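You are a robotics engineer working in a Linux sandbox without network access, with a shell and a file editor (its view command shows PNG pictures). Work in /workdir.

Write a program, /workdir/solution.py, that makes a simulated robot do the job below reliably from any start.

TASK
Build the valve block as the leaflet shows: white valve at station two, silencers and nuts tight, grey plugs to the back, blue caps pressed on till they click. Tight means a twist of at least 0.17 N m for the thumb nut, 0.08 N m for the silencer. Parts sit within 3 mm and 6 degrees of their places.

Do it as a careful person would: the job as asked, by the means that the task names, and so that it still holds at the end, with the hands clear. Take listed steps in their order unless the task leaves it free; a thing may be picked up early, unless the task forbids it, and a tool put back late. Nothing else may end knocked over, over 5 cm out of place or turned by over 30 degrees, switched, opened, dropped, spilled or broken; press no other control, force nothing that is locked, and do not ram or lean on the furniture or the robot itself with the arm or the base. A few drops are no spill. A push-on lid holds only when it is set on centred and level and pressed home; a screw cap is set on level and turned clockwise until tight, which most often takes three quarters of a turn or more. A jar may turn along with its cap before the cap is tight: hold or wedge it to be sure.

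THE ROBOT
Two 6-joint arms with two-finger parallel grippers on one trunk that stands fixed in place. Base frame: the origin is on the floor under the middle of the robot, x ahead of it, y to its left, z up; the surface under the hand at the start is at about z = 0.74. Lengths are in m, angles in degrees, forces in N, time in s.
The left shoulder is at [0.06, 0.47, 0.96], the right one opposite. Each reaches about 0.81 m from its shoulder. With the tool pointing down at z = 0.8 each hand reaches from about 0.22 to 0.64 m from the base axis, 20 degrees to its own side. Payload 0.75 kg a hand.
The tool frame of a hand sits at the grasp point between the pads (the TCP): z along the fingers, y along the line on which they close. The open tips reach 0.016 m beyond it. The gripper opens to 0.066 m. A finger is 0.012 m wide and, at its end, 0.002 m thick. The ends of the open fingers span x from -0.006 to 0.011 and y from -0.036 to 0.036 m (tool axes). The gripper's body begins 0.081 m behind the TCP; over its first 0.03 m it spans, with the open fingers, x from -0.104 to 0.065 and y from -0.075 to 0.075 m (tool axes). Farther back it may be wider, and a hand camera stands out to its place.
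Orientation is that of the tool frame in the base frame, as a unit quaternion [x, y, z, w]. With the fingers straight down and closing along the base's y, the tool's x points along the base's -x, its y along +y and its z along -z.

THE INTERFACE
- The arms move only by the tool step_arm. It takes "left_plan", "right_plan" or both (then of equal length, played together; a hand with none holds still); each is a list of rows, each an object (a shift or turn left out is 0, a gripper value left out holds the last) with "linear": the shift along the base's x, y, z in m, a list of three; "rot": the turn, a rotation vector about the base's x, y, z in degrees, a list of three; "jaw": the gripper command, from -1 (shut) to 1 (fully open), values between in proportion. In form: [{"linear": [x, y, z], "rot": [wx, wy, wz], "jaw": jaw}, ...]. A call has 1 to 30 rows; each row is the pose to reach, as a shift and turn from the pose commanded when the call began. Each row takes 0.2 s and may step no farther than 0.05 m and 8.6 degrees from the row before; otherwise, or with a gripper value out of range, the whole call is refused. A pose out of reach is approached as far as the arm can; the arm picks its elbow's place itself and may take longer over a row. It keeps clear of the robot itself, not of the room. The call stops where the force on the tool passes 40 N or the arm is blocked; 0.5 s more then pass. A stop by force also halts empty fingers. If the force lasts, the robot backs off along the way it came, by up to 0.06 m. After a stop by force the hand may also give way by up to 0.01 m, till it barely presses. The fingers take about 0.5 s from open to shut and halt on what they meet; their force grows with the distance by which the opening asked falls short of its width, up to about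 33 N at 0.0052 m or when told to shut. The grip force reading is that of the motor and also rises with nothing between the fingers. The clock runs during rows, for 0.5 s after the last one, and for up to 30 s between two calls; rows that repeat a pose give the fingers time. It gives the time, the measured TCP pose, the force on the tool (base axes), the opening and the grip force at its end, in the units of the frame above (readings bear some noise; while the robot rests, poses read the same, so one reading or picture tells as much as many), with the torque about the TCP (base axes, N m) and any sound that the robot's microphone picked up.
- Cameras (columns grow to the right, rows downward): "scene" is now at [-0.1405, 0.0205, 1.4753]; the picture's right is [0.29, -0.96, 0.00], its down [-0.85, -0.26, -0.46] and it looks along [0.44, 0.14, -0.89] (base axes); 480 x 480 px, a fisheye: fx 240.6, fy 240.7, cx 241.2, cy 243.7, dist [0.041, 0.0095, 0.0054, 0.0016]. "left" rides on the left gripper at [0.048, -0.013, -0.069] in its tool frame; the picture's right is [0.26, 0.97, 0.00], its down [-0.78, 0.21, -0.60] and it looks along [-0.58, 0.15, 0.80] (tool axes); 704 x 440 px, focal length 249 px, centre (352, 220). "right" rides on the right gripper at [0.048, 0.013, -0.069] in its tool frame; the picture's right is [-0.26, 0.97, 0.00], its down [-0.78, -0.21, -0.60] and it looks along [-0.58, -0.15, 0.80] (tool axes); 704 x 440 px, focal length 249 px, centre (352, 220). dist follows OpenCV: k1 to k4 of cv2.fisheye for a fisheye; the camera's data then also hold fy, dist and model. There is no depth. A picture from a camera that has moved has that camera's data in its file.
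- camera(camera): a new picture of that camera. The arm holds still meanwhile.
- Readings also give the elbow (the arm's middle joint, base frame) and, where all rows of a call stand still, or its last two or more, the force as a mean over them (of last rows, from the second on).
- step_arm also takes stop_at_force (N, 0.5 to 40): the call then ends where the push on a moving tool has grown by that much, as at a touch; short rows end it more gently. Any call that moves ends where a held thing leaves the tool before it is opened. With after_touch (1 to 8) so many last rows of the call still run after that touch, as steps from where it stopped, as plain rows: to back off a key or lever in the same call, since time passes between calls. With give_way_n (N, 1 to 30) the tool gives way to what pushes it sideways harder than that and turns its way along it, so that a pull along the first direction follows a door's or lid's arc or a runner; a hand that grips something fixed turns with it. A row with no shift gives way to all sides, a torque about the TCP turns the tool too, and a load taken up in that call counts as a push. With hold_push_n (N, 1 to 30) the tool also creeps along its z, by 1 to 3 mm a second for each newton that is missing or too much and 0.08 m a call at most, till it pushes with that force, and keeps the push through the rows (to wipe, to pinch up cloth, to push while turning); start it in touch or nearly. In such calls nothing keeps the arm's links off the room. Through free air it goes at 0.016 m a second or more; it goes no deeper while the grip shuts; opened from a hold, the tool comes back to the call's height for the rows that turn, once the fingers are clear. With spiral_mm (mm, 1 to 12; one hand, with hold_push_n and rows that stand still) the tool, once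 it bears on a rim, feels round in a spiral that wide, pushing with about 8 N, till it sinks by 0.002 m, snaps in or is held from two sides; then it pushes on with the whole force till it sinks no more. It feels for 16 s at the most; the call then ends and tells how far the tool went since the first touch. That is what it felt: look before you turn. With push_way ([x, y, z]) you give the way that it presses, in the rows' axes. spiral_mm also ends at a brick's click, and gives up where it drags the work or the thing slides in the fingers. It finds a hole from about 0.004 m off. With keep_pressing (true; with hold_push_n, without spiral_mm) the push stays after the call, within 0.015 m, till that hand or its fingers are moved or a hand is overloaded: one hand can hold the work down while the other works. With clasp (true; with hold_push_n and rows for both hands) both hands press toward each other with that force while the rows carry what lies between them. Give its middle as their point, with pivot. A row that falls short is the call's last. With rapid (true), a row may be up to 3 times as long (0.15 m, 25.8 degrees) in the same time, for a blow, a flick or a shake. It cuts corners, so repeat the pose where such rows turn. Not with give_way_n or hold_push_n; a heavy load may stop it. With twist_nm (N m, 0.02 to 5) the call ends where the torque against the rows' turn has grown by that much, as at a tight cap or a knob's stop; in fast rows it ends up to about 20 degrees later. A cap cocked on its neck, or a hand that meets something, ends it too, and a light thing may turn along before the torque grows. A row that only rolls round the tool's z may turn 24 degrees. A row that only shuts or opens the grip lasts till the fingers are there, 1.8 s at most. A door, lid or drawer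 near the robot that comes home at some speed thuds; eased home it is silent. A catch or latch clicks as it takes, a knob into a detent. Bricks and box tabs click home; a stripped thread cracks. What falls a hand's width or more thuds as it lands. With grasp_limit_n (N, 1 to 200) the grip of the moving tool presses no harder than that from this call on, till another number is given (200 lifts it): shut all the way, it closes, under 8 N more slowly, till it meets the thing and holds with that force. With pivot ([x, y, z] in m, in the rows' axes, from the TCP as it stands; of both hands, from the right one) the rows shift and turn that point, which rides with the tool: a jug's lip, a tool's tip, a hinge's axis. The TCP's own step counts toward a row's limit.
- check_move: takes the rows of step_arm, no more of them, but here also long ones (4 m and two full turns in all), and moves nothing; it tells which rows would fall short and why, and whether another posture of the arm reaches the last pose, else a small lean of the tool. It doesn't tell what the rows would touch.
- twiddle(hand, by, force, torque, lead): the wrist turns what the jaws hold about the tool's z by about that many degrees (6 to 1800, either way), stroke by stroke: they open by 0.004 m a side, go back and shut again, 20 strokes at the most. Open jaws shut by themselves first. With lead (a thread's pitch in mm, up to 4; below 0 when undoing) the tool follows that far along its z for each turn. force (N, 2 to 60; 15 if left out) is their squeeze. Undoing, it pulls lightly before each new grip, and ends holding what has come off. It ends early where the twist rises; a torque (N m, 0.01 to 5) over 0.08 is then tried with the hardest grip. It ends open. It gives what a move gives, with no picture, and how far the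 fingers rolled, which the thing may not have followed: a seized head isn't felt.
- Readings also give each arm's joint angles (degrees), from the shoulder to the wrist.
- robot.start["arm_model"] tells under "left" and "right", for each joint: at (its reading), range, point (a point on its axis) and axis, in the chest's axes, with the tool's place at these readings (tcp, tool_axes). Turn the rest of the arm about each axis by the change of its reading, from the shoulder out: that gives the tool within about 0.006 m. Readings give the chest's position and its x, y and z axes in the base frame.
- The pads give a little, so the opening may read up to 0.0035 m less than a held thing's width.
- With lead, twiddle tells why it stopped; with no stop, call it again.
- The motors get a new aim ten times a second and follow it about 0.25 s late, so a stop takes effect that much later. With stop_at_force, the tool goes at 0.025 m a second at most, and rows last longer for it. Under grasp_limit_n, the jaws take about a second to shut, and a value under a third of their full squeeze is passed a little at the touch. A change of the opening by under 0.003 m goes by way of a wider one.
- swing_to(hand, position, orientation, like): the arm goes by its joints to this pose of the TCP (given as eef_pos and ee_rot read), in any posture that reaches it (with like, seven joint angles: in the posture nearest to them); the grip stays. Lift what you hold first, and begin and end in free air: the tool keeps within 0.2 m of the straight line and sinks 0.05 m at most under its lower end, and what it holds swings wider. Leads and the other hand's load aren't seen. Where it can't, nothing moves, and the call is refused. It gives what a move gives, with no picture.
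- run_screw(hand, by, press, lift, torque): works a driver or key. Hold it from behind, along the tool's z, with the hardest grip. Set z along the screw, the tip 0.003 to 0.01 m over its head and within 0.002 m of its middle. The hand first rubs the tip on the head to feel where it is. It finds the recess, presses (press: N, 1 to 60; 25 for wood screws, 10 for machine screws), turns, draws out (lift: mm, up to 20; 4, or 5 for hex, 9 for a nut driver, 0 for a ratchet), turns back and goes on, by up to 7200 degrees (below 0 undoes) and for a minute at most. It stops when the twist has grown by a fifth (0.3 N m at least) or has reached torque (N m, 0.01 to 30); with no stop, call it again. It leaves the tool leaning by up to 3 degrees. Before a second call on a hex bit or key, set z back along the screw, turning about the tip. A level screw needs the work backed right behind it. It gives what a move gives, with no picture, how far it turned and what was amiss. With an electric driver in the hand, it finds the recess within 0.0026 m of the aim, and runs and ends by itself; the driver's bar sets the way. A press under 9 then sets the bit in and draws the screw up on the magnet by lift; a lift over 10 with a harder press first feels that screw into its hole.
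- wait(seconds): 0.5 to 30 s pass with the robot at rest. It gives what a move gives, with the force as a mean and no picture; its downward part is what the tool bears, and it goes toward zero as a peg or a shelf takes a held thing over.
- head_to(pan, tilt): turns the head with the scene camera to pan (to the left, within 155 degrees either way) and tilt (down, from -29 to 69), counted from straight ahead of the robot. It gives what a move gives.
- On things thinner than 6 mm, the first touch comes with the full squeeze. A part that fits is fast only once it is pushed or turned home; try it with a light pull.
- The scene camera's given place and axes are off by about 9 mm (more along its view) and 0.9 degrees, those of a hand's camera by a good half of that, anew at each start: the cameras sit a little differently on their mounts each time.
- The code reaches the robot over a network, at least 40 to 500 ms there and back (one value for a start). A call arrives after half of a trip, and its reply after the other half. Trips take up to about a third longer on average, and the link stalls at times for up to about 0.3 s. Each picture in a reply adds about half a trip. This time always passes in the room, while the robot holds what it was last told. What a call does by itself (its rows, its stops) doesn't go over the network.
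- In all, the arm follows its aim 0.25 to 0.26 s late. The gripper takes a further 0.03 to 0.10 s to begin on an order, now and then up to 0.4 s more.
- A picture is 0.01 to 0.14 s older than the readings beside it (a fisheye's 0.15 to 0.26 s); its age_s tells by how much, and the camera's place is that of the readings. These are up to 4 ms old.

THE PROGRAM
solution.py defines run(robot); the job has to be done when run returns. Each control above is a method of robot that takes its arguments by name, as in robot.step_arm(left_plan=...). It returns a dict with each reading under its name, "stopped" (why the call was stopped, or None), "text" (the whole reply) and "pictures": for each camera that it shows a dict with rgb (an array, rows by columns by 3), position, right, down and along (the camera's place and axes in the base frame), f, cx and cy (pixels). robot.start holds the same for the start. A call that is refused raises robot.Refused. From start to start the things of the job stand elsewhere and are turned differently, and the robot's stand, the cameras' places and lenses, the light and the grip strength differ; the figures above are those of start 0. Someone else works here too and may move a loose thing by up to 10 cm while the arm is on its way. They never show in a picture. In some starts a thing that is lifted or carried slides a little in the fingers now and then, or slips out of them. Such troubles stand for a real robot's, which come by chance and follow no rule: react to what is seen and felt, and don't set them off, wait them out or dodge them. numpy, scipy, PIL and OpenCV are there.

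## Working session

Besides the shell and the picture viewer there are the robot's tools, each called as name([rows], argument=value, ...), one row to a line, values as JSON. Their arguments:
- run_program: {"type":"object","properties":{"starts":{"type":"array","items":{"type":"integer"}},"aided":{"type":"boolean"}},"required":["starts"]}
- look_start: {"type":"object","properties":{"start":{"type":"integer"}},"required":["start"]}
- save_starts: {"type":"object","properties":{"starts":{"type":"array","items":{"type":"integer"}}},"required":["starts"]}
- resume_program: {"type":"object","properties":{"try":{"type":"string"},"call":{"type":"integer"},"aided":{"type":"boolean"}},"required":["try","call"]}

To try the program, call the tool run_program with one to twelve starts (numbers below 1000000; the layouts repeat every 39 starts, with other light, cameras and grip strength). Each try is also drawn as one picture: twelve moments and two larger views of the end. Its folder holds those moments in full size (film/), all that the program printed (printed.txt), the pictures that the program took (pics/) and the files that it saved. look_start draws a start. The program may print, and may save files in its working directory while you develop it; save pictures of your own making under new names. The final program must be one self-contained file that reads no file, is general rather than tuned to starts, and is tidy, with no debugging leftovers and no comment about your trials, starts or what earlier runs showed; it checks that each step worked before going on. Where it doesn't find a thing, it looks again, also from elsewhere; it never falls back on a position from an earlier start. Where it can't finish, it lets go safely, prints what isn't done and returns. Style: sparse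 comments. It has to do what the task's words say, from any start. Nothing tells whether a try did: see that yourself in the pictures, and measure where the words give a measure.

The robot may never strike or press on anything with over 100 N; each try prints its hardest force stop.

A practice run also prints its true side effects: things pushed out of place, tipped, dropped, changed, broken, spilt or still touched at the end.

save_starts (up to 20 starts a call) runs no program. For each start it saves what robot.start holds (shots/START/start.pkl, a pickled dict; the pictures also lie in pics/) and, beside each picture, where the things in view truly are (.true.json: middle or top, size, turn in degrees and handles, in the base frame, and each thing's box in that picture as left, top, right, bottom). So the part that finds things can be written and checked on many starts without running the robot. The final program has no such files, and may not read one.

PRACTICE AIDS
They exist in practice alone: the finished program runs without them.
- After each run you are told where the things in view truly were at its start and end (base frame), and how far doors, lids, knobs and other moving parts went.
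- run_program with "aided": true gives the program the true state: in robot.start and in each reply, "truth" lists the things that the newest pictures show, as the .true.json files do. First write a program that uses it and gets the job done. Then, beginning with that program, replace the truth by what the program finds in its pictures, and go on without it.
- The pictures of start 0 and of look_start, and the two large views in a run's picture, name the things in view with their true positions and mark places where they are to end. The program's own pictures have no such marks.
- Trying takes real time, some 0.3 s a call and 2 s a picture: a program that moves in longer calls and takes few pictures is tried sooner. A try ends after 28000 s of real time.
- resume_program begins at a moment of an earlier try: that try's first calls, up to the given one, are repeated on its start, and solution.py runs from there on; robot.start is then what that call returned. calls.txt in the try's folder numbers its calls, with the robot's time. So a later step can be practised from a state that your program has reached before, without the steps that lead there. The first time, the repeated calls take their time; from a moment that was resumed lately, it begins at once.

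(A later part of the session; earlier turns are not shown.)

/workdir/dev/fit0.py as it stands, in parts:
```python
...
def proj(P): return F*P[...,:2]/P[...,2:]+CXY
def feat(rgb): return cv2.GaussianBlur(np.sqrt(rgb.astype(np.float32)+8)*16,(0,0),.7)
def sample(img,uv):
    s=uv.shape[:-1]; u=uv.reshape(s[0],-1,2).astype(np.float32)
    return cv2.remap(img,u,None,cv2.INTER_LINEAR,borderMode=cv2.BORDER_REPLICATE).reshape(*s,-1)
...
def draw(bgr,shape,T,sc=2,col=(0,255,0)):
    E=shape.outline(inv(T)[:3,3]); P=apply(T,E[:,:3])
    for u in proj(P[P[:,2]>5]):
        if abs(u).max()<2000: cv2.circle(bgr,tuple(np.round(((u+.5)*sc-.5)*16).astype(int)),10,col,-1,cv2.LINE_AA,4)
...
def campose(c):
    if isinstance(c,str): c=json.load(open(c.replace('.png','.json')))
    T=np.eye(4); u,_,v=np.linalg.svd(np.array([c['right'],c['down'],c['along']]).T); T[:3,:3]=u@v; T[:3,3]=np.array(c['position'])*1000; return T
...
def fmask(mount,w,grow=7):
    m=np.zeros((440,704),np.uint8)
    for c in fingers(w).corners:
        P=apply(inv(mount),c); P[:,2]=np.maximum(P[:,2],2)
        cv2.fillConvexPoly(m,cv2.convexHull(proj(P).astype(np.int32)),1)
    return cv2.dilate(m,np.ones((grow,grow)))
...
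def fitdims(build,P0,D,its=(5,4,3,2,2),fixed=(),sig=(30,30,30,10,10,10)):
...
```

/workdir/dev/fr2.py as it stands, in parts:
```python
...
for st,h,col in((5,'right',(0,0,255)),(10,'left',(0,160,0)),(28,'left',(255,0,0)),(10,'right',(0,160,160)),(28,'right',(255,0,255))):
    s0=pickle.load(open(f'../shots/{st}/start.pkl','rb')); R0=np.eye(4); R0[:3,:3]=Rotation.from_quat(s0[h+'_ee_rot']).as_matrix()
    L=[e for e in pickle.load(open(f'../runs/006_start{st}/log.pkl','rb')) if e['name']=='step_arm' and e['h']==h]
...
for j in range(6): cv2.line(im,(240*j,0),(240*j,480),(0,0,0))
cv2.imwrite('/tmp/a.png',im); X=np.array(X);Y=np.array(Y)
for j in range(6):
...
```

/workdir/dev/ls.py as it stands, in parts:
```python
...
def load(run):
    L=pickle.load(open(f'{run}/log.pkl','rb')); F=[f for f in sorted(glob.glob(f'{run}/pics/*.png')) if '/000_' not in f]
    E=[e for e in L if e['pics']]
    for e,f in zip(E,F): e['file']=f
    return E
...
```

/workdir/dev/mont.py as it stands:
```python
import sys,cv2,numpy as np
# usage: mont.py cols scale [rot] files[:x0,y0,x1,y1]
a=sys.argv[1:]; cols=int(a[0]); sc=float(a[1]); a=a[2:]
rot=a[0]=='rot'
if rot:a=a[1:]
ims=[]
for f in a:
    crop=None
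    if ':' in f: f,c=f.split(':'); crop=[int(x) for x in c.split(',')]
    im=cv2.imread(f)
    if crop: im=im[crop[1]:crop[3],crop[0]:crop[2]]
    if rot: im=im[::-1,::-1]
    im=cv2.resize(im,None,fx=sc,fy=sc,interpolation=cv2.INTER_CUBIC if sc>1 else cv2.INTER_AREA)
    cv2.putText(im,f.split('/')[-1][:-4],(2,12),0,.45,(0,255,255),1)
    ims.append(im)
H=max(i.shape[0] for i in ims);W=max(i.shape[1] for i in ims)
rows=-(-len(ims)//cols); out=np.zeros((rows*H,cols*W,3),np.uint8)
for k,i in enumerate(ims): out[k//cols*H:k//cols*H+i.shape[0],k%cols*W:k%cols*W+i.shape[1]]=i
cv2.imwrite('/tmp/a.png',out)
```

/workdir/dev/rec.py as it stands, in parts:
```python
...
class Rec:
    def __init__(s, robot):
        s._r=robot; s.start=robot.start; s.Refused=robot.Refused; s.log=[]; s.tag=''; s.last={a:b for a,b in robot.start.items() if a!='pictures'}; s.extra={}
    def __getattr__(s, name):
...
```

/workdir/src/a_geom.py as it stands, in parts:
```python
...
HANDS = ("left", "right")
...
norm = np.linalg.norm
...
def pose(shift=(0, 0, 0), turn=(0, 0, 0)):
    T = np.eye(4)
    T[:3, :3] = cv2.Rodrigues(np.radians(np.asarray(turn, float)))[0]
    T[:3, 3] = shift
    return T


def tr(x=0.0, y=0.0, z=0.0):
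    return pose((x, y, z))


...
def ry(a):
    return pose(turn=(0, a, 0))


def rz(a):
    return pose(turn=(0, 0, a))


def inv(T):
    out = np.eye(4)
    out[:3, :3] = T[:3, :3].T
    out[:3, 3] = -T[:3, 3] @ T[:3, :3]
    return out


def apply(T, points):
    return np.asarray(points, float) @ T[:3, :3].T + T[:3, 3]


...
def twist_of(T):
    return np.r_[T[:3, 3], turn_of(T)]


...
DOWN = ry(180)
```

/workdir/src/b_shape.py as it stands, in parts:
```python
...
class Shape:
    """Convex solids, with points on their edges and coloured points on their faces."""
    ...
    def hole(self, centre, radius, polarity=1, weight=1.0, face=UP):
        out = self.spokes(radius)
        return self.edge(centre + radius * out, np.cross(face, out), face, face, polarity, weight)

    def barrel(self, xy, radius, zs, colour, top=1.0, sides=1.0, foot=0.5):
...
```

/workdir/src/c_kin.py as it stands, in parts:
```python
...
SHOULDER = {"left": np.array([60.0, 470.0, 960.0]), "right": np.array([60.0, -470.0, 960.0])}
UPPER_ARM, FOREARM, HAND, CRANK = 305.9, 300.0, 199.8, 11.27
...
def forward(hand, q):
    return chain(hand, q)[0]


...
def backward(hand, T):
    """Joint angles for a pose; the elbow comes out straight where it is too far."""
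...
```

```bash
cd /workdir/dev && cat > reach.py <<'E'
from fit0 import *
exec(open('../src/c_kin.py').read())
def things(st):
    T={}
    for f in glob.glob(f'../shots/{st}/pics/*.true.json'):
        for t in json.load(open(f))['things']: T[(t['name'],tuple(t['centre']))]=t
    return list(T.values())
def need(h,P,yaws):
    for lean in range(0,70,2):
        for y in yaws:
            T=P@rz(y)@DOWN@ry(-lean); w=T[:3,3]-HAND*T[:3,2]-SHOULDER[h]
            if norm(w)<597: return lean
    return 99
if __name__=='__main__':
  for st in range(39):
    T=things(st); m=[t for t in T if t['name']=='valve manifold'][0]; M=pose([m['centre'][0]*1000,m['centre'][1]*1000,740])@rz(m['yaw'])
    R=range(0,360,15); Q=range(0,360,90)
    b=lambda P,y:min(need(h,P,y) for h in HANDS)
    P=lambda t:pose(np.array(t['centre'])*1000)@rz(t['yaw'])
    print('%2d'%st,M[:2,3].astype(int),int(m['yaw']),'sil',[b(M@tr(x,8,55),R) for x in(-134,134)],'nut',[b(M@tr(x,-16,98),R) for x in(-98,98)],'sealR',need('right',M@tr(0,0,46),(0,180)),'L',need('left',M@tr(0,0,46),(0,180)),
      'coilL',[need('left',M@tr(x,13,90),Q) for x in(-60,-20,20,60)],'R',[need('right',M@tr(x,13,90),Q) for x in(-60,-20,20,60)],
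      'pick',max(b(P(t),R) for t in T if 'solenoid' in t['name']),max(b(P(t),Q) for t in T if 'valve coil' in t['name']),max([b(P(t),(0,180)) for t in T if 'seal' in t['name']]+[0]))
E
python reach.py
```

```text
 0 [514  14] -101 sil [0, 0] nut [0, 0] sealR 24 L 28 coilL [10, 18, 28, 40] R [50, 34, 22, 12] pick 0 0 0
 1 [542 -31] -112 sil [20, 0] nut [16, 0] sealR 20 L 99 coilL [30, 36, 44, 54] R [42, 28, 16, 4] pick 24 0 0
 2 [429 -34] -94 sil [0, 0] nut [0, 0] sealR 0 L 12 coilL [0, 10, 22, 34] R [14, 2, 0, 0] pick 0 34 0
 3 [529  29] -95 sil [0, 0] nut [0, 4] sealR 38 L 24 coilL [10, 18, 30, 44] R [99, 50, 36, 22] pick 26 12 0
 4 [489 -61] -88 sil [0, 0] nut [2, 0] sealR 0 L 36 coilL [22, 34, 48, 99] R [22, 10, 0, 0] pick 28 16 0
 5 [486 -35] -89 sil [0, 0] nut [0, 0] sealR 6 L 26 coilL [14, 26, 38, 54] R [30, 18, 6, 0] pick 10 0 0
 6 [553   8] -101 sil [8, 0] nut [8, 2] sealR 36 L 99 coilL [22, 30, 40, 54] R [99, 48, 34, 22] pick 8 0 0
 7 [ 440 -107] -89 sil [0, 0] nut [0, 0] sealR 0 L 36 coilL [22, 34, 48, 99] R [0, 0, 0, 0] pick 0 8 0
 8 [412 -42] -92 sil [0, 0] nut [0, 0] sealR 0 L 10 coilL [0, 8, 20, 32] R [8, 0, 0, 0] pick 2 16 0
 9 [464  64] -92 sil [0, 0] nut [0, 0] sealR 28 L 0 coilL [0, 0, 2, 14] R [56, 40, 26, 14] pick 0 0 0
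10 [464 -23] -90 sil [0, 0] nut [0, 0] sealR 4 L 16 coilL [4, 16, 28, 40] R [26, 14, 2, 0] pick 2 0 0
11 [491  21] -91 sil [0, 0] nut [0, 0] sealR 24 L 12 coilL [0, 10, 24, 36] R [50, 34, 22, 12] pick 10 24 0
12 [548  40] -73 sil [0, 20] nut [0, 18] sealR 99 L 20 coilL [6, 18, 30, 42] R [99, 52, 42, 32] pick 0 0 0
13 [510   7] -81 sil [0, 0] nut [0, 0] sealR 32 L 18 coilL [6, 18, 30, 42] R [50, 34, 24, 14] pick 14 0 0
14 [584  24] -93 sil [8, 12] nut [8, 14] sealR 99 L 99 coilL [26, 36, 52, 99] R [99, 99, 99, 42] pick 14 0 0
15 [483  51] -90 sil [0, 0] nut [0, 0] sealR 30 L 0 coilL [0, 0, 12, 24] R [62, 42, 30, 18] pick 6 26 0
16 [ 485 -130] -90 sil [12, 0] nut [4, 0] sealR 0 L 99 coilL [44, 62, 99, 99] R [2, 0, 0, 0] pick 52 26 0
17 [ 571 -145] 91 sil [0, 26] nut [0, 26] sealR 6 L 99 coilL [99, 99, 99, 99] R [0, 0, 6, 14] pick 28 0 0
18 [553  51] -74 sil [0, 22] nut [0, 20] sealR 99 L 18 coilL [6, 18, 28, 42] R [99, 62, 46, 38] pick 10 0 0
19 [435  70] -90 sil [0, 0] nut [0, 0] sealR 24 L 0 coilL [0, 0, 0, 4] R [48, 34, 22, 10] pick 0 10 0
20 [500 -92] -87 sil [6, 0] nut [10, 0] sealR 0 L 50 coilL [32, 46, 99, 99] R [14, 4, 0, 0] pick 24 26 0
21 [567  47] -90 sil [0, 14] nut [0, 16] sealR 99 L 34 coilL [16, 26, 38, 60] R [99, 99, 99, 44] pick 24 38 0
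22 [ 468 -187] -87 sil [0, 0] nut [0, 0] sealR 0 L 99 coilL [56, 99, 99, 99] R [0, 0, 0, 0] pick 40 18 0
23 [524 -41] -91 sil [4, 0] nut [6, 0] sealR 16 L 46 coilL [28, 44, 64, 99] R [42, 28, 14, 4] pick 56 54 99
24 [488 -34] -67 sil [0, 0] nut [0, 0] sealR 12 L 20 coilL [6, 18, 30, 42] R [18, 12, 8, 4] pick 16 0 0
25 [521  67] -81 sil [0, 12] nut [0, 14] sealR 99 L 6 coilL [0, 6, 18, 30] R [99, 99, 48, 34] pick 20 0 0
26 [ 468 -136] -85 sil [8, 0] nut [0, 0] sealR 0 L 54 coilL [34, 48, 99, 99] R [0, 0, 0, 0] pick 20 0 0
27 [488  22] -90 sil [0, 0] nut [0, 0] sealR 24 L 10 coilL [0, 10, 22, 34] R [50, 34, 22, 10] pick 10 56 0
28 [480  32] -89 sil [0, 0] nut [0, 0] sealR 24 L 6 coilL [0, 4, 16, 28] R [50, 36, 24, 12] pick 4 34 0
29 [535 -84] 80 sil [0, 16] nut [0, 28] sealR 6 L 99 coilL [99, 99, 50, 36] R [0, 0, 10, 22] pick 16 10 0
30 [485  20] -90 sil [0, 0] nut [0, 0] sealR 22 L 10 coilL [0, 10, 22, 34] R [48, 34, 22, 10] pick 2 22 0
31 [410 -16] -96 sil [0, 0] nut [0, 0] sealR 0 L 2 coilL [0, 2, 12, 24] R [14, 2, 0, 0] pick 16 10 0
32 [444  53] -88 sil [0, 0] nut [0, 0] sealR 20 L 0 coilL [0, 0, 0, 12] R [46, 32, 20, 8] pick 0 4 0
33 [485  70] -90 sil [0, 0] nut [0, 4] sealR 38 L 0 coilL [0, 0, 6, 18] R [99, 52, 36, 24] pick 14 0 0
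34 [566 -89] -94 sil [24, 0] nut [26, 0] sealR 18 L 99 coilL [66, 99, 99, 99] R [42, 26, 16, 6] pick 16 26 0
35 [ 502 -200] -93 sil [4, 0] nut [0, 0] sealR 0 L 99 coilL [99, 99, 99, 99] R [0, 0, 0, 0] pick 30 0 0
36 [493 -69] -84 sil [0, 0] nut [4, 0] sealR 0 L 36 coilL [22, 34, 48, 99] R [18, 8, 0, 0] pick 34 0 0
37 [557 -98] -105 sil [32, 0] nut [30, 0] sealR 10 L 99 coilL [56, 99, 99, 99] R [32, 20, 8, 0] pick 0 10 0
38 [541 -29] -93 sil [6, 0] nut [8, 0] sealR 26 L 56 coilL [28, 42, 99, 99] R [54, 38, 24, 12] pick 22 44 99
```

```bash
cd /workdir/dev && cat > top.py <<'E'
from reach import *
import sys
def sproj(c,P):
    P=apply(inv(campose(c)),P); r=np.hypot(P[...,0],P[...,1]); t=np.arctan2(r,P[...,2]); k=c['dist']; d=t*(1+k[0]*t**2+k[1]*t**4+k[2]*t**6+k[3]*t**8)/r
    return np.stack([c['f']*P[...,0]*d+c['cx'],c['fy']*P[...,1]*d+c['cy']],-1)
if __name__=='__main__':
  ims=[];s=3
  for st in map(int,sys.argv[1:]):
    c=pickle.load(open(f'../shots/{st}/start.pkl','rb'))['pictures']['scene']
    X,Y=np.meshgrid(np.arange(950,50,-s),np.arange(780,-780,-s),indexing='ij'); uv=sproj(c,np.stack([X,Y,0*X+745],-1))
    im=cv2.remap(np.ascontiguousarray(c['rgb'][:,:,::-1]),uv.astype(np.float32),None,cv2.INTER_CUBIC)
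    for y in(470,-470): cv2.circle(im,((780-y)//s,(950-60)//s),580//s,(0,255,255),1)
    cv2.putText(im,str(st),(5,20),0,.7,(0,0,255),2); ims.append(im)
  cv2.imwrite('/tmp/a.png',np.vstack([np.hstack(ims[i:i+3]) for i in range(0,len(ims),3)]))
E
python top.py 14 21 12 23 38 17 37 34 16 35 27 31
```

```text
(no output)
```

View /tmp/a.png

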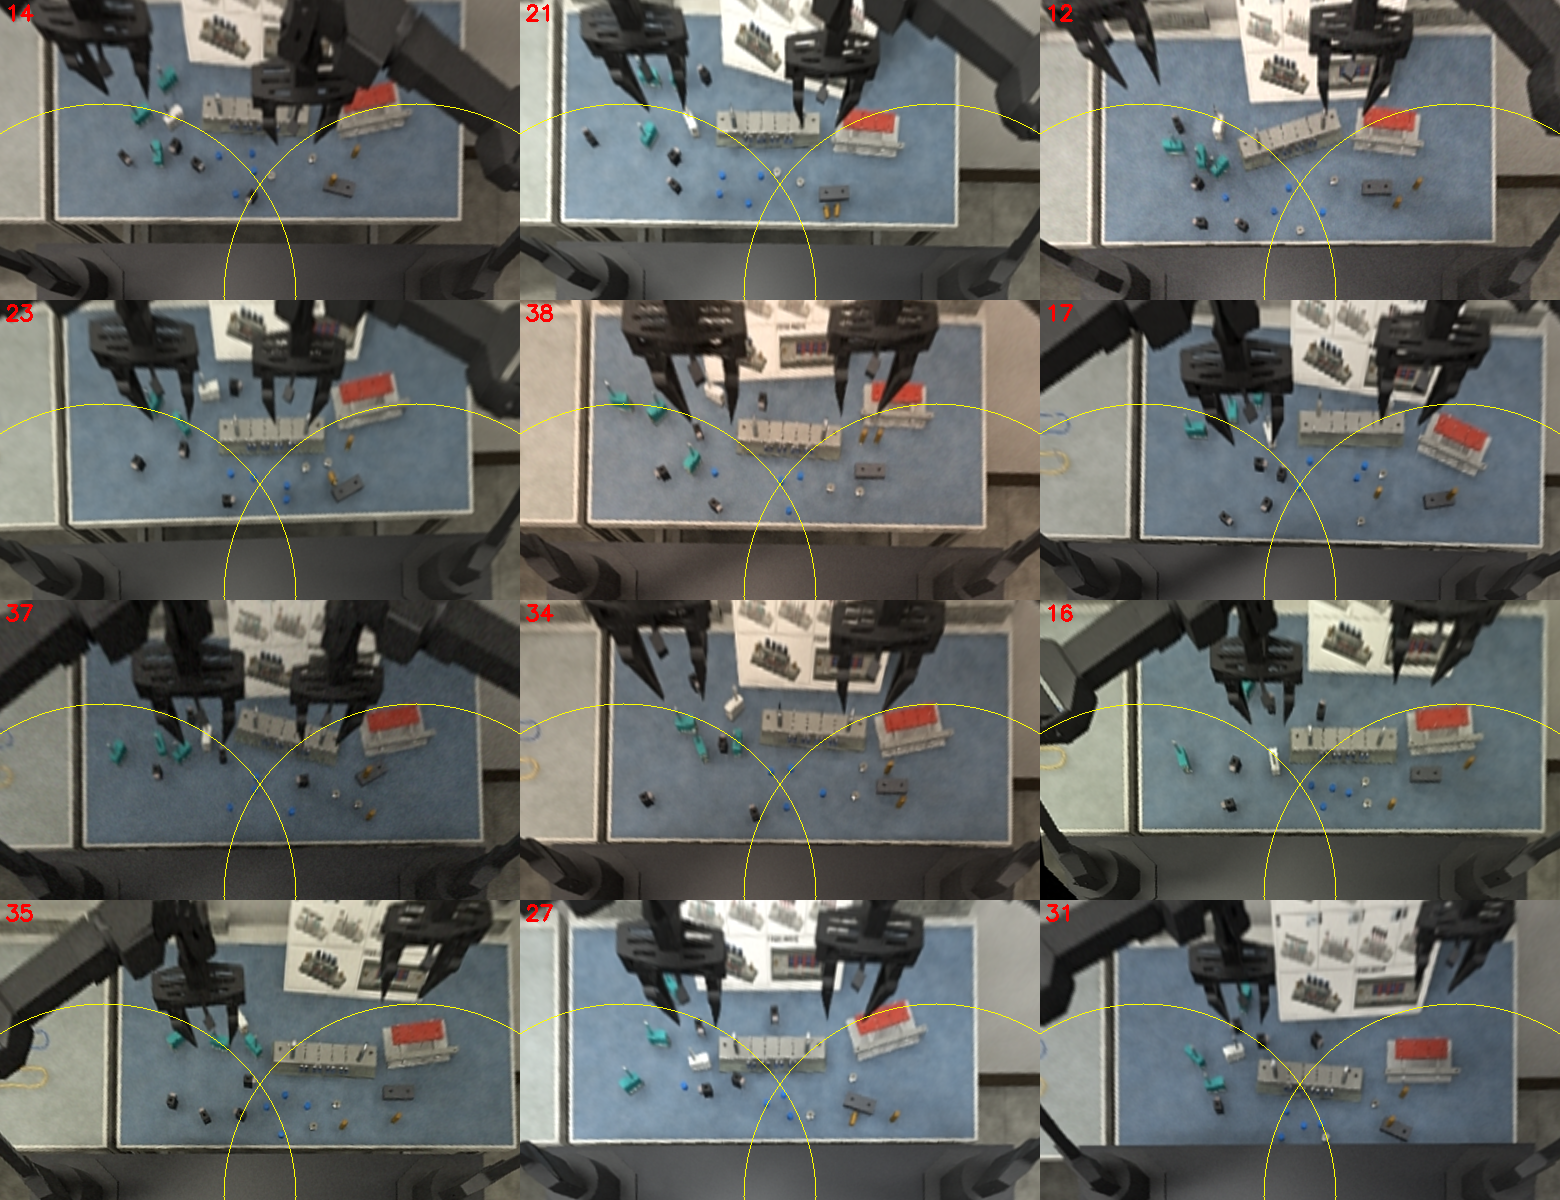

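```bash
cd /workdir/dev && cat > parts0.py <<'E'
from reach import *
import sys
D=pickle.load(open('cal1.pkl','rb'))
def cal(st,h):
    E=[d for d in D if d['st']==st and d['h']==h and d['q']>.66]; E=[(d,backward(h,d['read'])) for d in E]; E=[e for e in E if e[1][2]>25]
    m=lambda q,x:pose(x[6:9],[*x[9:11],0])@forward(h,q+x[:6])
    r=least_squares(lambda x:np.r_[np.concatenate([twist_of(inv(d['M'])@m(q,x)@d['mt']@d['T'])*[1,1,1,2,3,4] for d,q in E]),x*.05],np.zeros(11),loss='soft_l1',max_nfev=15)
    return r.x,E[0][0]['mt']
if not os.path.exists('cals.pkl'): pickle.dump({(st,h):cal(st,h) for st in(5,10,28) for h in HANDS},open('cals.pkl','wb'))
C=pickle.load(open('cals.pkl','rb'))
def views():
    for run,st in(('005_start5',5),('006_start5',5),('006_start10',10),('006_start28',28)):
        for f in sorted(glob.glob(f'../runs/{run}/pics/*t.png')):
            h=f.split('_')[-1][:-4]; x,mt=C[st,h]; q=backward(h,campose(f)@inv(MOUNT[h]))
            yield st,f,pose(x[6:9],[*x[9:11],0])@forward(h,q+x[:6])@mt,mt
def valve(w,y0,y1,zb,z1,pw,py0,py1,z2,sy,sr,sz,tr_,tz):
    S=Shape(2.).box((-w,w),(y0,y1),(0,zb),'m').box((-w,w),(y0,y1),(zb,z1),'t',foot=0).box((-pw,pw),(py0,py1),(z1,z2),'t',sides=0,foot=.3)
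    S.spacing=1.2; S.barrel((0,sy),sr,(z1,sz),'m',foot=.2,sides=.5); return S.hole((0,sy,tz),tr_,0)
def coil(w,y0,y1,z,hy,hr,pw,py,pz0,pz1,dy,dr,dz):
    S=Shape(2.).box((-w,w),(y0,y1),(0,z),'k').box((-pw,pw),(y1,py),(pz0,pz1),'g'); S.spacing=1.2
    return S.hole((0,hy,z),hr).hole((0,dy,dz),dr,0)
def cap(r,z,tr_,zc):
    return Shape(1.5).barrel((0,0),r,(0,zc),'b').hole((0,0,z),tr_,0)
def nut(r,z,tr_,hr,z0,z1):
    return Shape(1.5).barrel((0,0),r,(z0,z1),'b').hole((0,0,z),tr_,0).hole((0,0,z),hr)
def seal(a,b,z,r0,r1,py):
    S=Shape(3.).box((-a,a),(-b,b),(0,z),'r',sides=0); S.spacing=1.5
    for x in(-60,-20,20,60):
        for y in(-py,-10,0,10,py): S.hole((x,y,z),r1 if abs(y)>15 else r0,0)
    return S
def bar(a,b,z,r,hx):
    S=Shape(3.).box((-a,a),(-b,b),(0,z),'r'); S.spacing=1.
    return S.hole((hx,0,z),r).hole((-hx,0,z),r)
K={'valve':('solenoid valve',valve,dict(w=11.01,y0=-26.1,y1=28.01,zb=8.1,z1=32.1,pw=10.6,py0=-25.6,py1=-1,z2=35.2,sy=14,sr=4.5,sz=64,tr_=3.5,tz=65),('w',),.0),
 'coil':('valve coil',coil,dict(w=11.01,y0=-18.5,y1=7.4,z=28,hy=-5.5,hr=5,pw=7.6,py=18.5,pz0=6,pz1=22,dy=13,dr=2,dz=23),('w','y0'),0),
 'cap':('coil cap',cap,dict(r=9,z=12,tr_=8.3,zc=11.3),('z',),0),'nut':('thumb nut',nut,dict(r=11.8,z=14,tr_=10.5,hr=3.2,z0=2,z1=13),('z',),0),
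 'seal':('seal plate',seal,dict(a=76,b=28,z=4,r0=2.8,r1=3,py=20),(),0),'bar':('clamp bar',bar,dict(a=108,b=8,z=10,r=3.6,hx=98),('hx',),0)}
V=list(views())
for k in sys.argv[1:]:
    name,build,P0,fixed,_=K[k]; S=build(**P0); L=[]
    for st,f,cam,mt in V:
        for t in things(st):
            if t['name']==name:
                T=inv(cam)@pose([t['centre'][0]*1000,t['centre'][1]*1000,t['foot_top_z'][0]*1000])@rz(t['yaw']); P=apply(T,S.edges[::5,:3])
                if P[:,2].min()<30: continue
                u=proj(P); mask=fmask(mt,66); vis=((u>4).all(1)&(u<[700,436]).all(1)&(sample(mask,u[None])[0,:,0]==0)).mean()
                if vis>(.7 if k in('seal','bar') else .95): L.append(dict(f=f,T=T,T0=T,mask=mask,z=P[:,2].mean()))
    L=sorted(L,key=lambda d:d['z'])[:16]; sig=(3,3,.7,.25,.25,2)
    for d in L: d['img']=feat(cv2.imread(d['f'])[:,:,::-1]); d['T'],d['q']=fit(d['img'],S,d['T'],sig,(8,6,4,3,2),d['mask'])
    print(k,[(int(d['z']),round(float(d['q']),2)) for d in L])
    P=fitdims(build,P0,L,(5,4,3,3,2,2),fixed,sig); S=build(**P); print(np.median([twist_of(inv(d['T0'])@d['T']) for d in L],0)); ims=[]
    for d in L[:8]:
        u=proj(apply(d['T'],S.edges[:,:3])); c=(u.max(0)+u.min(0))/2; sc=max(1,int(370/(u.max(0)-u.min(0)).max())); im=big(d['f'],sc); draw(im,S,d['T'],sc,(0,0,255)); ims.append(cv2.getRectSubPix(im,(390,390),tuple(c*sc)))
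    ims+=[ims[0]*0]*8
    cv2.imwrite(f'/tmp/{k}.png',np.vstack([np.hstack(ims[:4]),np.hstack(ims[4:8])]))
E
export OMP_NUM_THREADS=1; python parts0.py valve coil cap nut seal bar; python mont.py 1 1 /tmp/valve.png /tmp/coil.png
```

```text
valve [(84, 0.3), (84, 0.34), (124, 0.52), (130, 0.5), (133, 0.61), (133, 0.55), (137, 0.56), (160, 0.3), (172, 0.54), (172, 0.56), (178, 0.63), (179, 0.42), (181, 0.58), (186, 0.56), (189, 0.44), (193, 0.59)]
{'w': 11.01, 'y0': -28.24, 'y1': 26.49, 'zb': 9.6, 'z1': 31.85, 'pw': 10.79, 'py0': -28.5, 'py1': -3.42, 'z2': 33.88, 'sy': 11.26, 'sr': 4.36, 'sz': 63.73, 'tr_': 3.41, 'tz': 65.46} [0.47 0.51 0.39 0.41 0.4  0.47 0.47 0.51 0.45 0.48 0.55 0.44 0.51 0.47 0.53 0.43]
[-0.65 -0.08 -0.29 -0.07  0.08 -0.86]
coil [(128, 0.79), (136, 0.89), (137, 0.64), (137, 0.63), (137, 0.85), (138, 0.62), (139, 0.87), (146, 0.6), (150, 0.77), (151, 0.66), (151, 0.66), (152, 0.87), (155, 0.65), (156, 0.8), (158, 0.86), (158, 0.84)]
{'w': 11.01, 'y0': -18.5, 'y1': 7.47, 'z': 27.42, 'hy': -5.61, 'hr': 4.78, 'pw': 7.5, 'py': 18.44, 'pz0': 8.57, 'pz1': 23.25, 'dy': 13.08, 'dr': 1.94, 'dz': 23.65} [0.3  0.3  0.44 0.45 0.31 0.44 0.31 0.35 0.34 0.35 0.34 0.31 0.33 0.32 0.31 0.3 ]
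[ 0.36  0.39 -0.19  0.04 -0.01 -0.81]
cap [(106, 0.87), (109, 0.91), (130, 0.57), (137, 0.75), (150, 0.66), (152, 0.82), (158, 0.73), (182, 0.84), (196, 0.7), (196, 0.71), (201, 0.74), (203, 0.8), (203, 0.81), (205, 0.84), (206, 0.82), (207, 0.82)]
{'r': 8.63, 'z': 12.0, 'tr_': 8.62, 'zc': 11.87} [0.48 0.47 0.43 0.42 0.38 0.42 0.42 0.26 0.3  0.34 0.34 0.35 0.29 0.36 0.32 0.28]
[ 0.26 -0.34  0.06  0.02 -0.   -0.  ]
nut [(101, 0.77), (106, 0.74), (106, 0.87), (126, 0.75), (128, 0.7), (144, 0.74), (182, 0.66), (187, 0.78), (193, 0.81), (198, 0.71), (201, 0.52), (203, 0.7), (219, 0.6), (233, 0.58), (235, 0.61), (235, 0.71)]
{'r': 11.33, 'z': 14.0, 'tr_': 10.84, 'hr': 3.03, 'z0': 1.76, 'z1': 13.19} [0.39 0.38 0.55 0.5  0.5  0.43 0.55 0.47 0.46 0.43 0.37 0.43 0.46 0.49 0.36 0.4 ]
[-0.56 -1.09 -0.1   0.01  0.   -0.  ]
seal [(114, 0.99), (145, 0.95), (150, 0.87), (153, 0.98), (168, 0.91), (176, 0.94), (205, 0.81), (231, 0.86), (260, 1.0), (261, 1.0), (262, 1.0), (292, 0.82), (293, 0.86), (298, 0.78), (303, 0.93), (311, 0.97)]
{'a': 75.9, 'b': 28.01, 'z': 3.69, 'r0': 2.51, 'r1': 2.6, 'py': 19.98} [0.34 0.29 0.29 0.18 0.19 0.18 0.3  0.24 0.15 0.15 0.15 0.28 0.31 0.37 0.23 0.21]
[-0.41 -0.28  0.18 -0.09 -0.03 -0.29]
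bar [(118, 0.88), (134, 0.86), (137, 0.8), (145, 0.76), (178, 1.0), (189, 0.83), (190, 0.89), (202, 0.68), (219, 0.78), (225, 0.38), (228, 0.74), (233, 0.95), (234, 0.95), (235, 0.94), (235, 0.96), (238, 0.82)]
{'a': 107.87, 'b': 7.85, 'z': 10.02, 'r': 3.44, 'hx': 98.0} [0.25 0.3  0.24 0.25 0.16 0.27 0.23 0.25 0.33 0.56 0.35 0.23 0.23 0.21 0.18 0.31]
[ 0.   -1.77  0.13  0.03 -0.07 -0.65]
```

View /tmp/a.png

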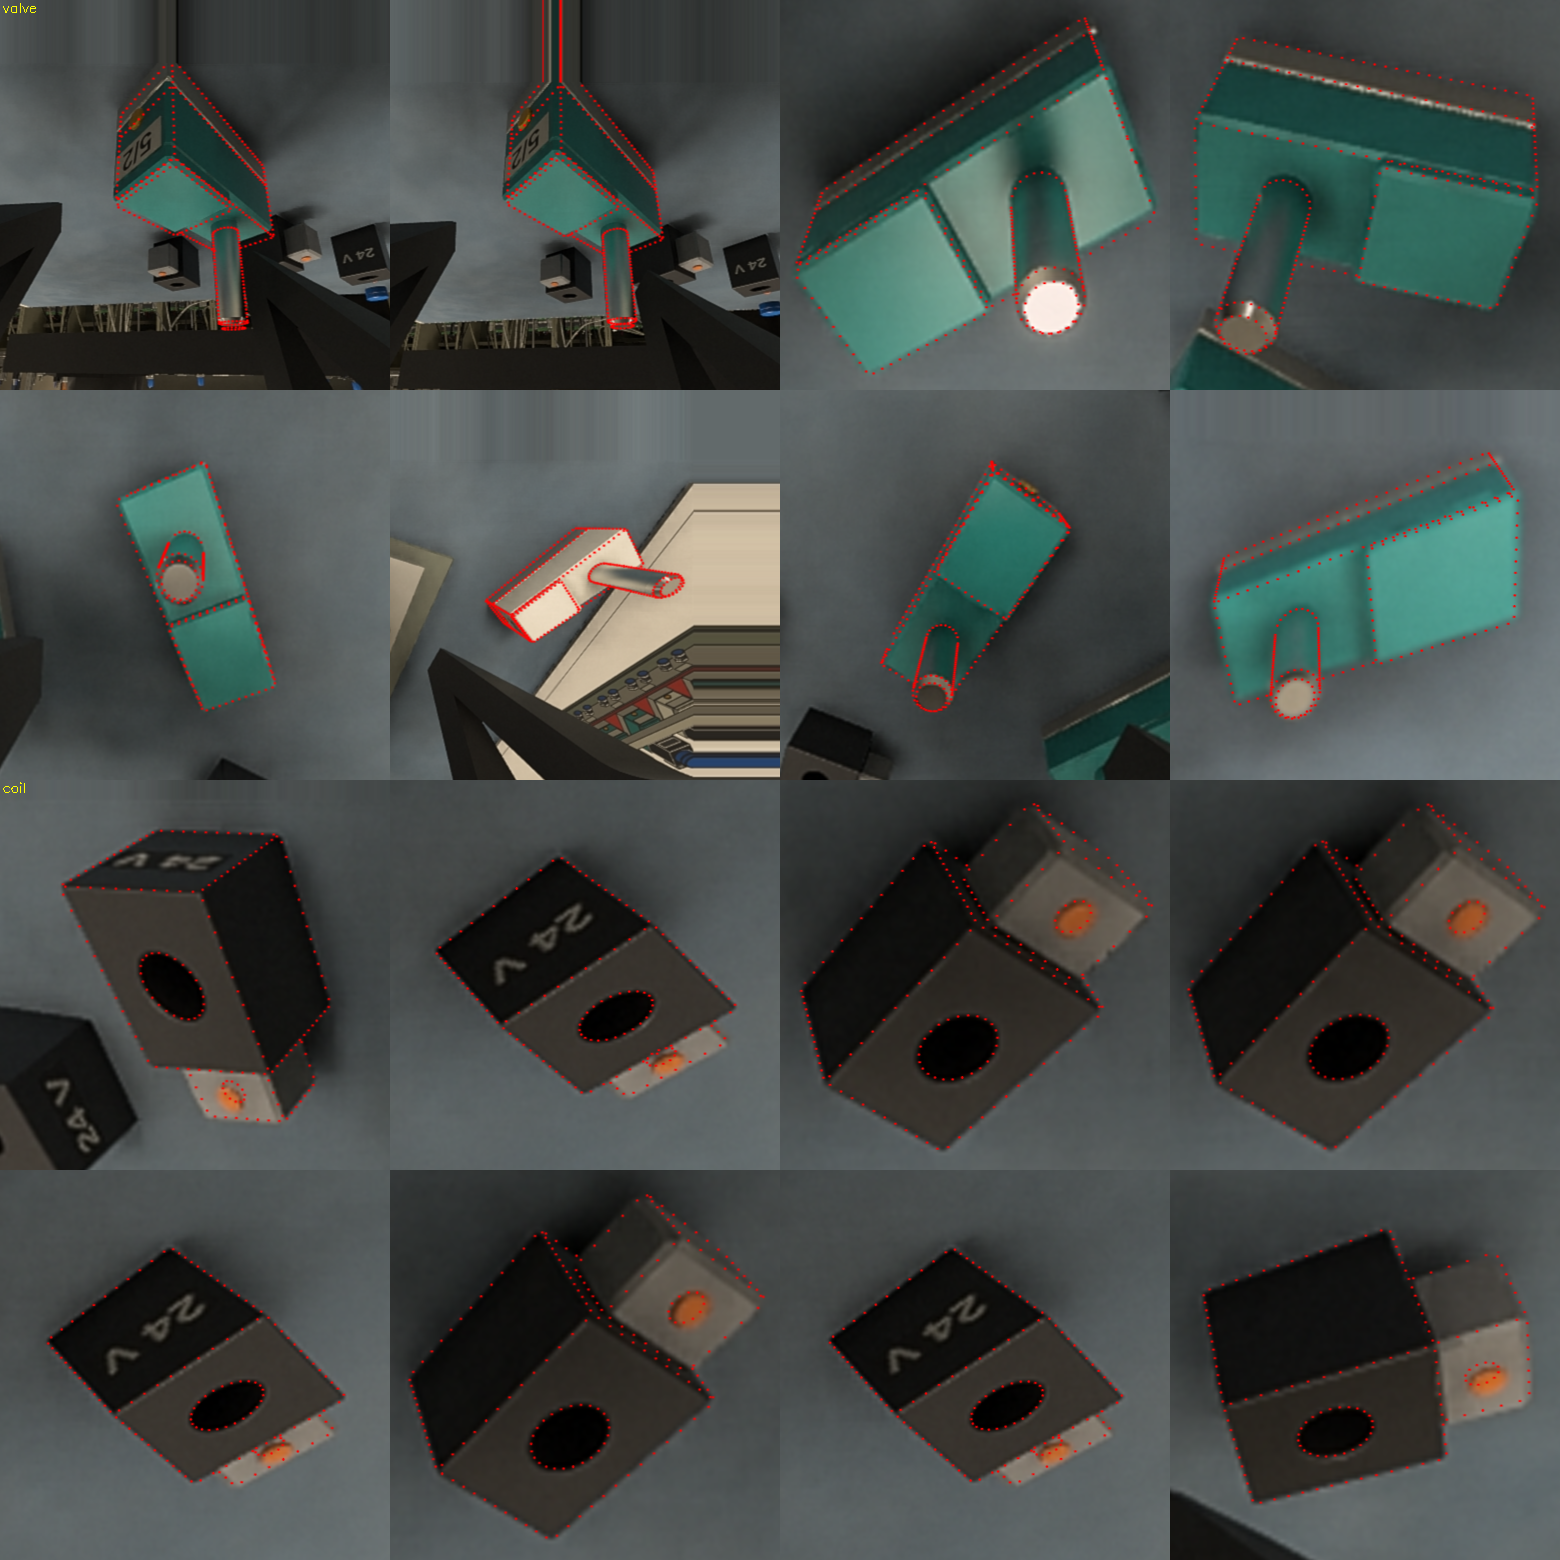

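```bash
cd /workdir/dev && python - <<'E'
from fit0 import *
import man
D=pickle.load(open('cal1.pkl','rb'))
P=dict(man.P0,px=157.8,py=49.7,pz=6.05,bx=149.8,by0=-29.8,by1=29.8,bz=30.01,piny=20,pinr=2.4,pinz=39.6,sr=2.8,sz=90.6,hz=69,hr=6.8,ox=134,orr=5,cx=117,cy=20,cr=4)
# rectified views of front face and top for fitting dims
def rect(d,o,u,v,n,m,s=5):
    a,b=np.meshgrid(np.arange(n*s)/s,np.arange(m*s)/s); X=np.array(o)+a[...,None]*u+b[...,None]*v
    return cv2.remap(cv2.imread(d['f']),proj(apply(d['T'],X)).astype(np.float32),None,cv2.INTER_CUBIC)
G=[d for d in D if d['q']>.68]
def vis(d,X):
    u=proj(apply(d['T'],X)); return ((u>4).all(1)&(u<[700,436]).all(1)&(sample(fmask(d['mt'],66),u[None])[0,:,0]==0)).mean()
X=np.array([[x,-40,15] for x in range(-80,81,10)])
G=[d for d in G if vis(d,X)>.9]
e=lambda d:inv(d['T'])[:3,3]
A=sorted(G,key=lambda d:np.hypot(e(d)[0],e(d)[1]+38)/e(d)[2]+e(d)[2]/600)[:2]; B=sorted(G,key=lambda d:e(d)[1]/norm(e(d))+norm(e(d))/900)[:2]
for d in A+B: print(d['f'],e(d))
ims=[rect(d,(-160,55,z),[1,0,0],[0,-1,0],320,110) for d,z in zip(A,(30,20))]+[rect(d,(-160,-30,40),[1,0,0],[0,0,-1],320,60) for d in B[:1]]
cv2.imwrite('/tmp/a.png',np.vstack(ims))
E
```

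```text
../runs/006_start5/pics/210_right.png [ 25.79  -5.99 274.71]
../runs/006_start10/pics/084_left.png [-42.13 -41.18 273.03]
../runs/006_start28/pics/285_right.png [  51.51 -195.67  239.28]
../runs/006_start5/pics/275_right.png [ 147.72 -215.16  229.65]
```

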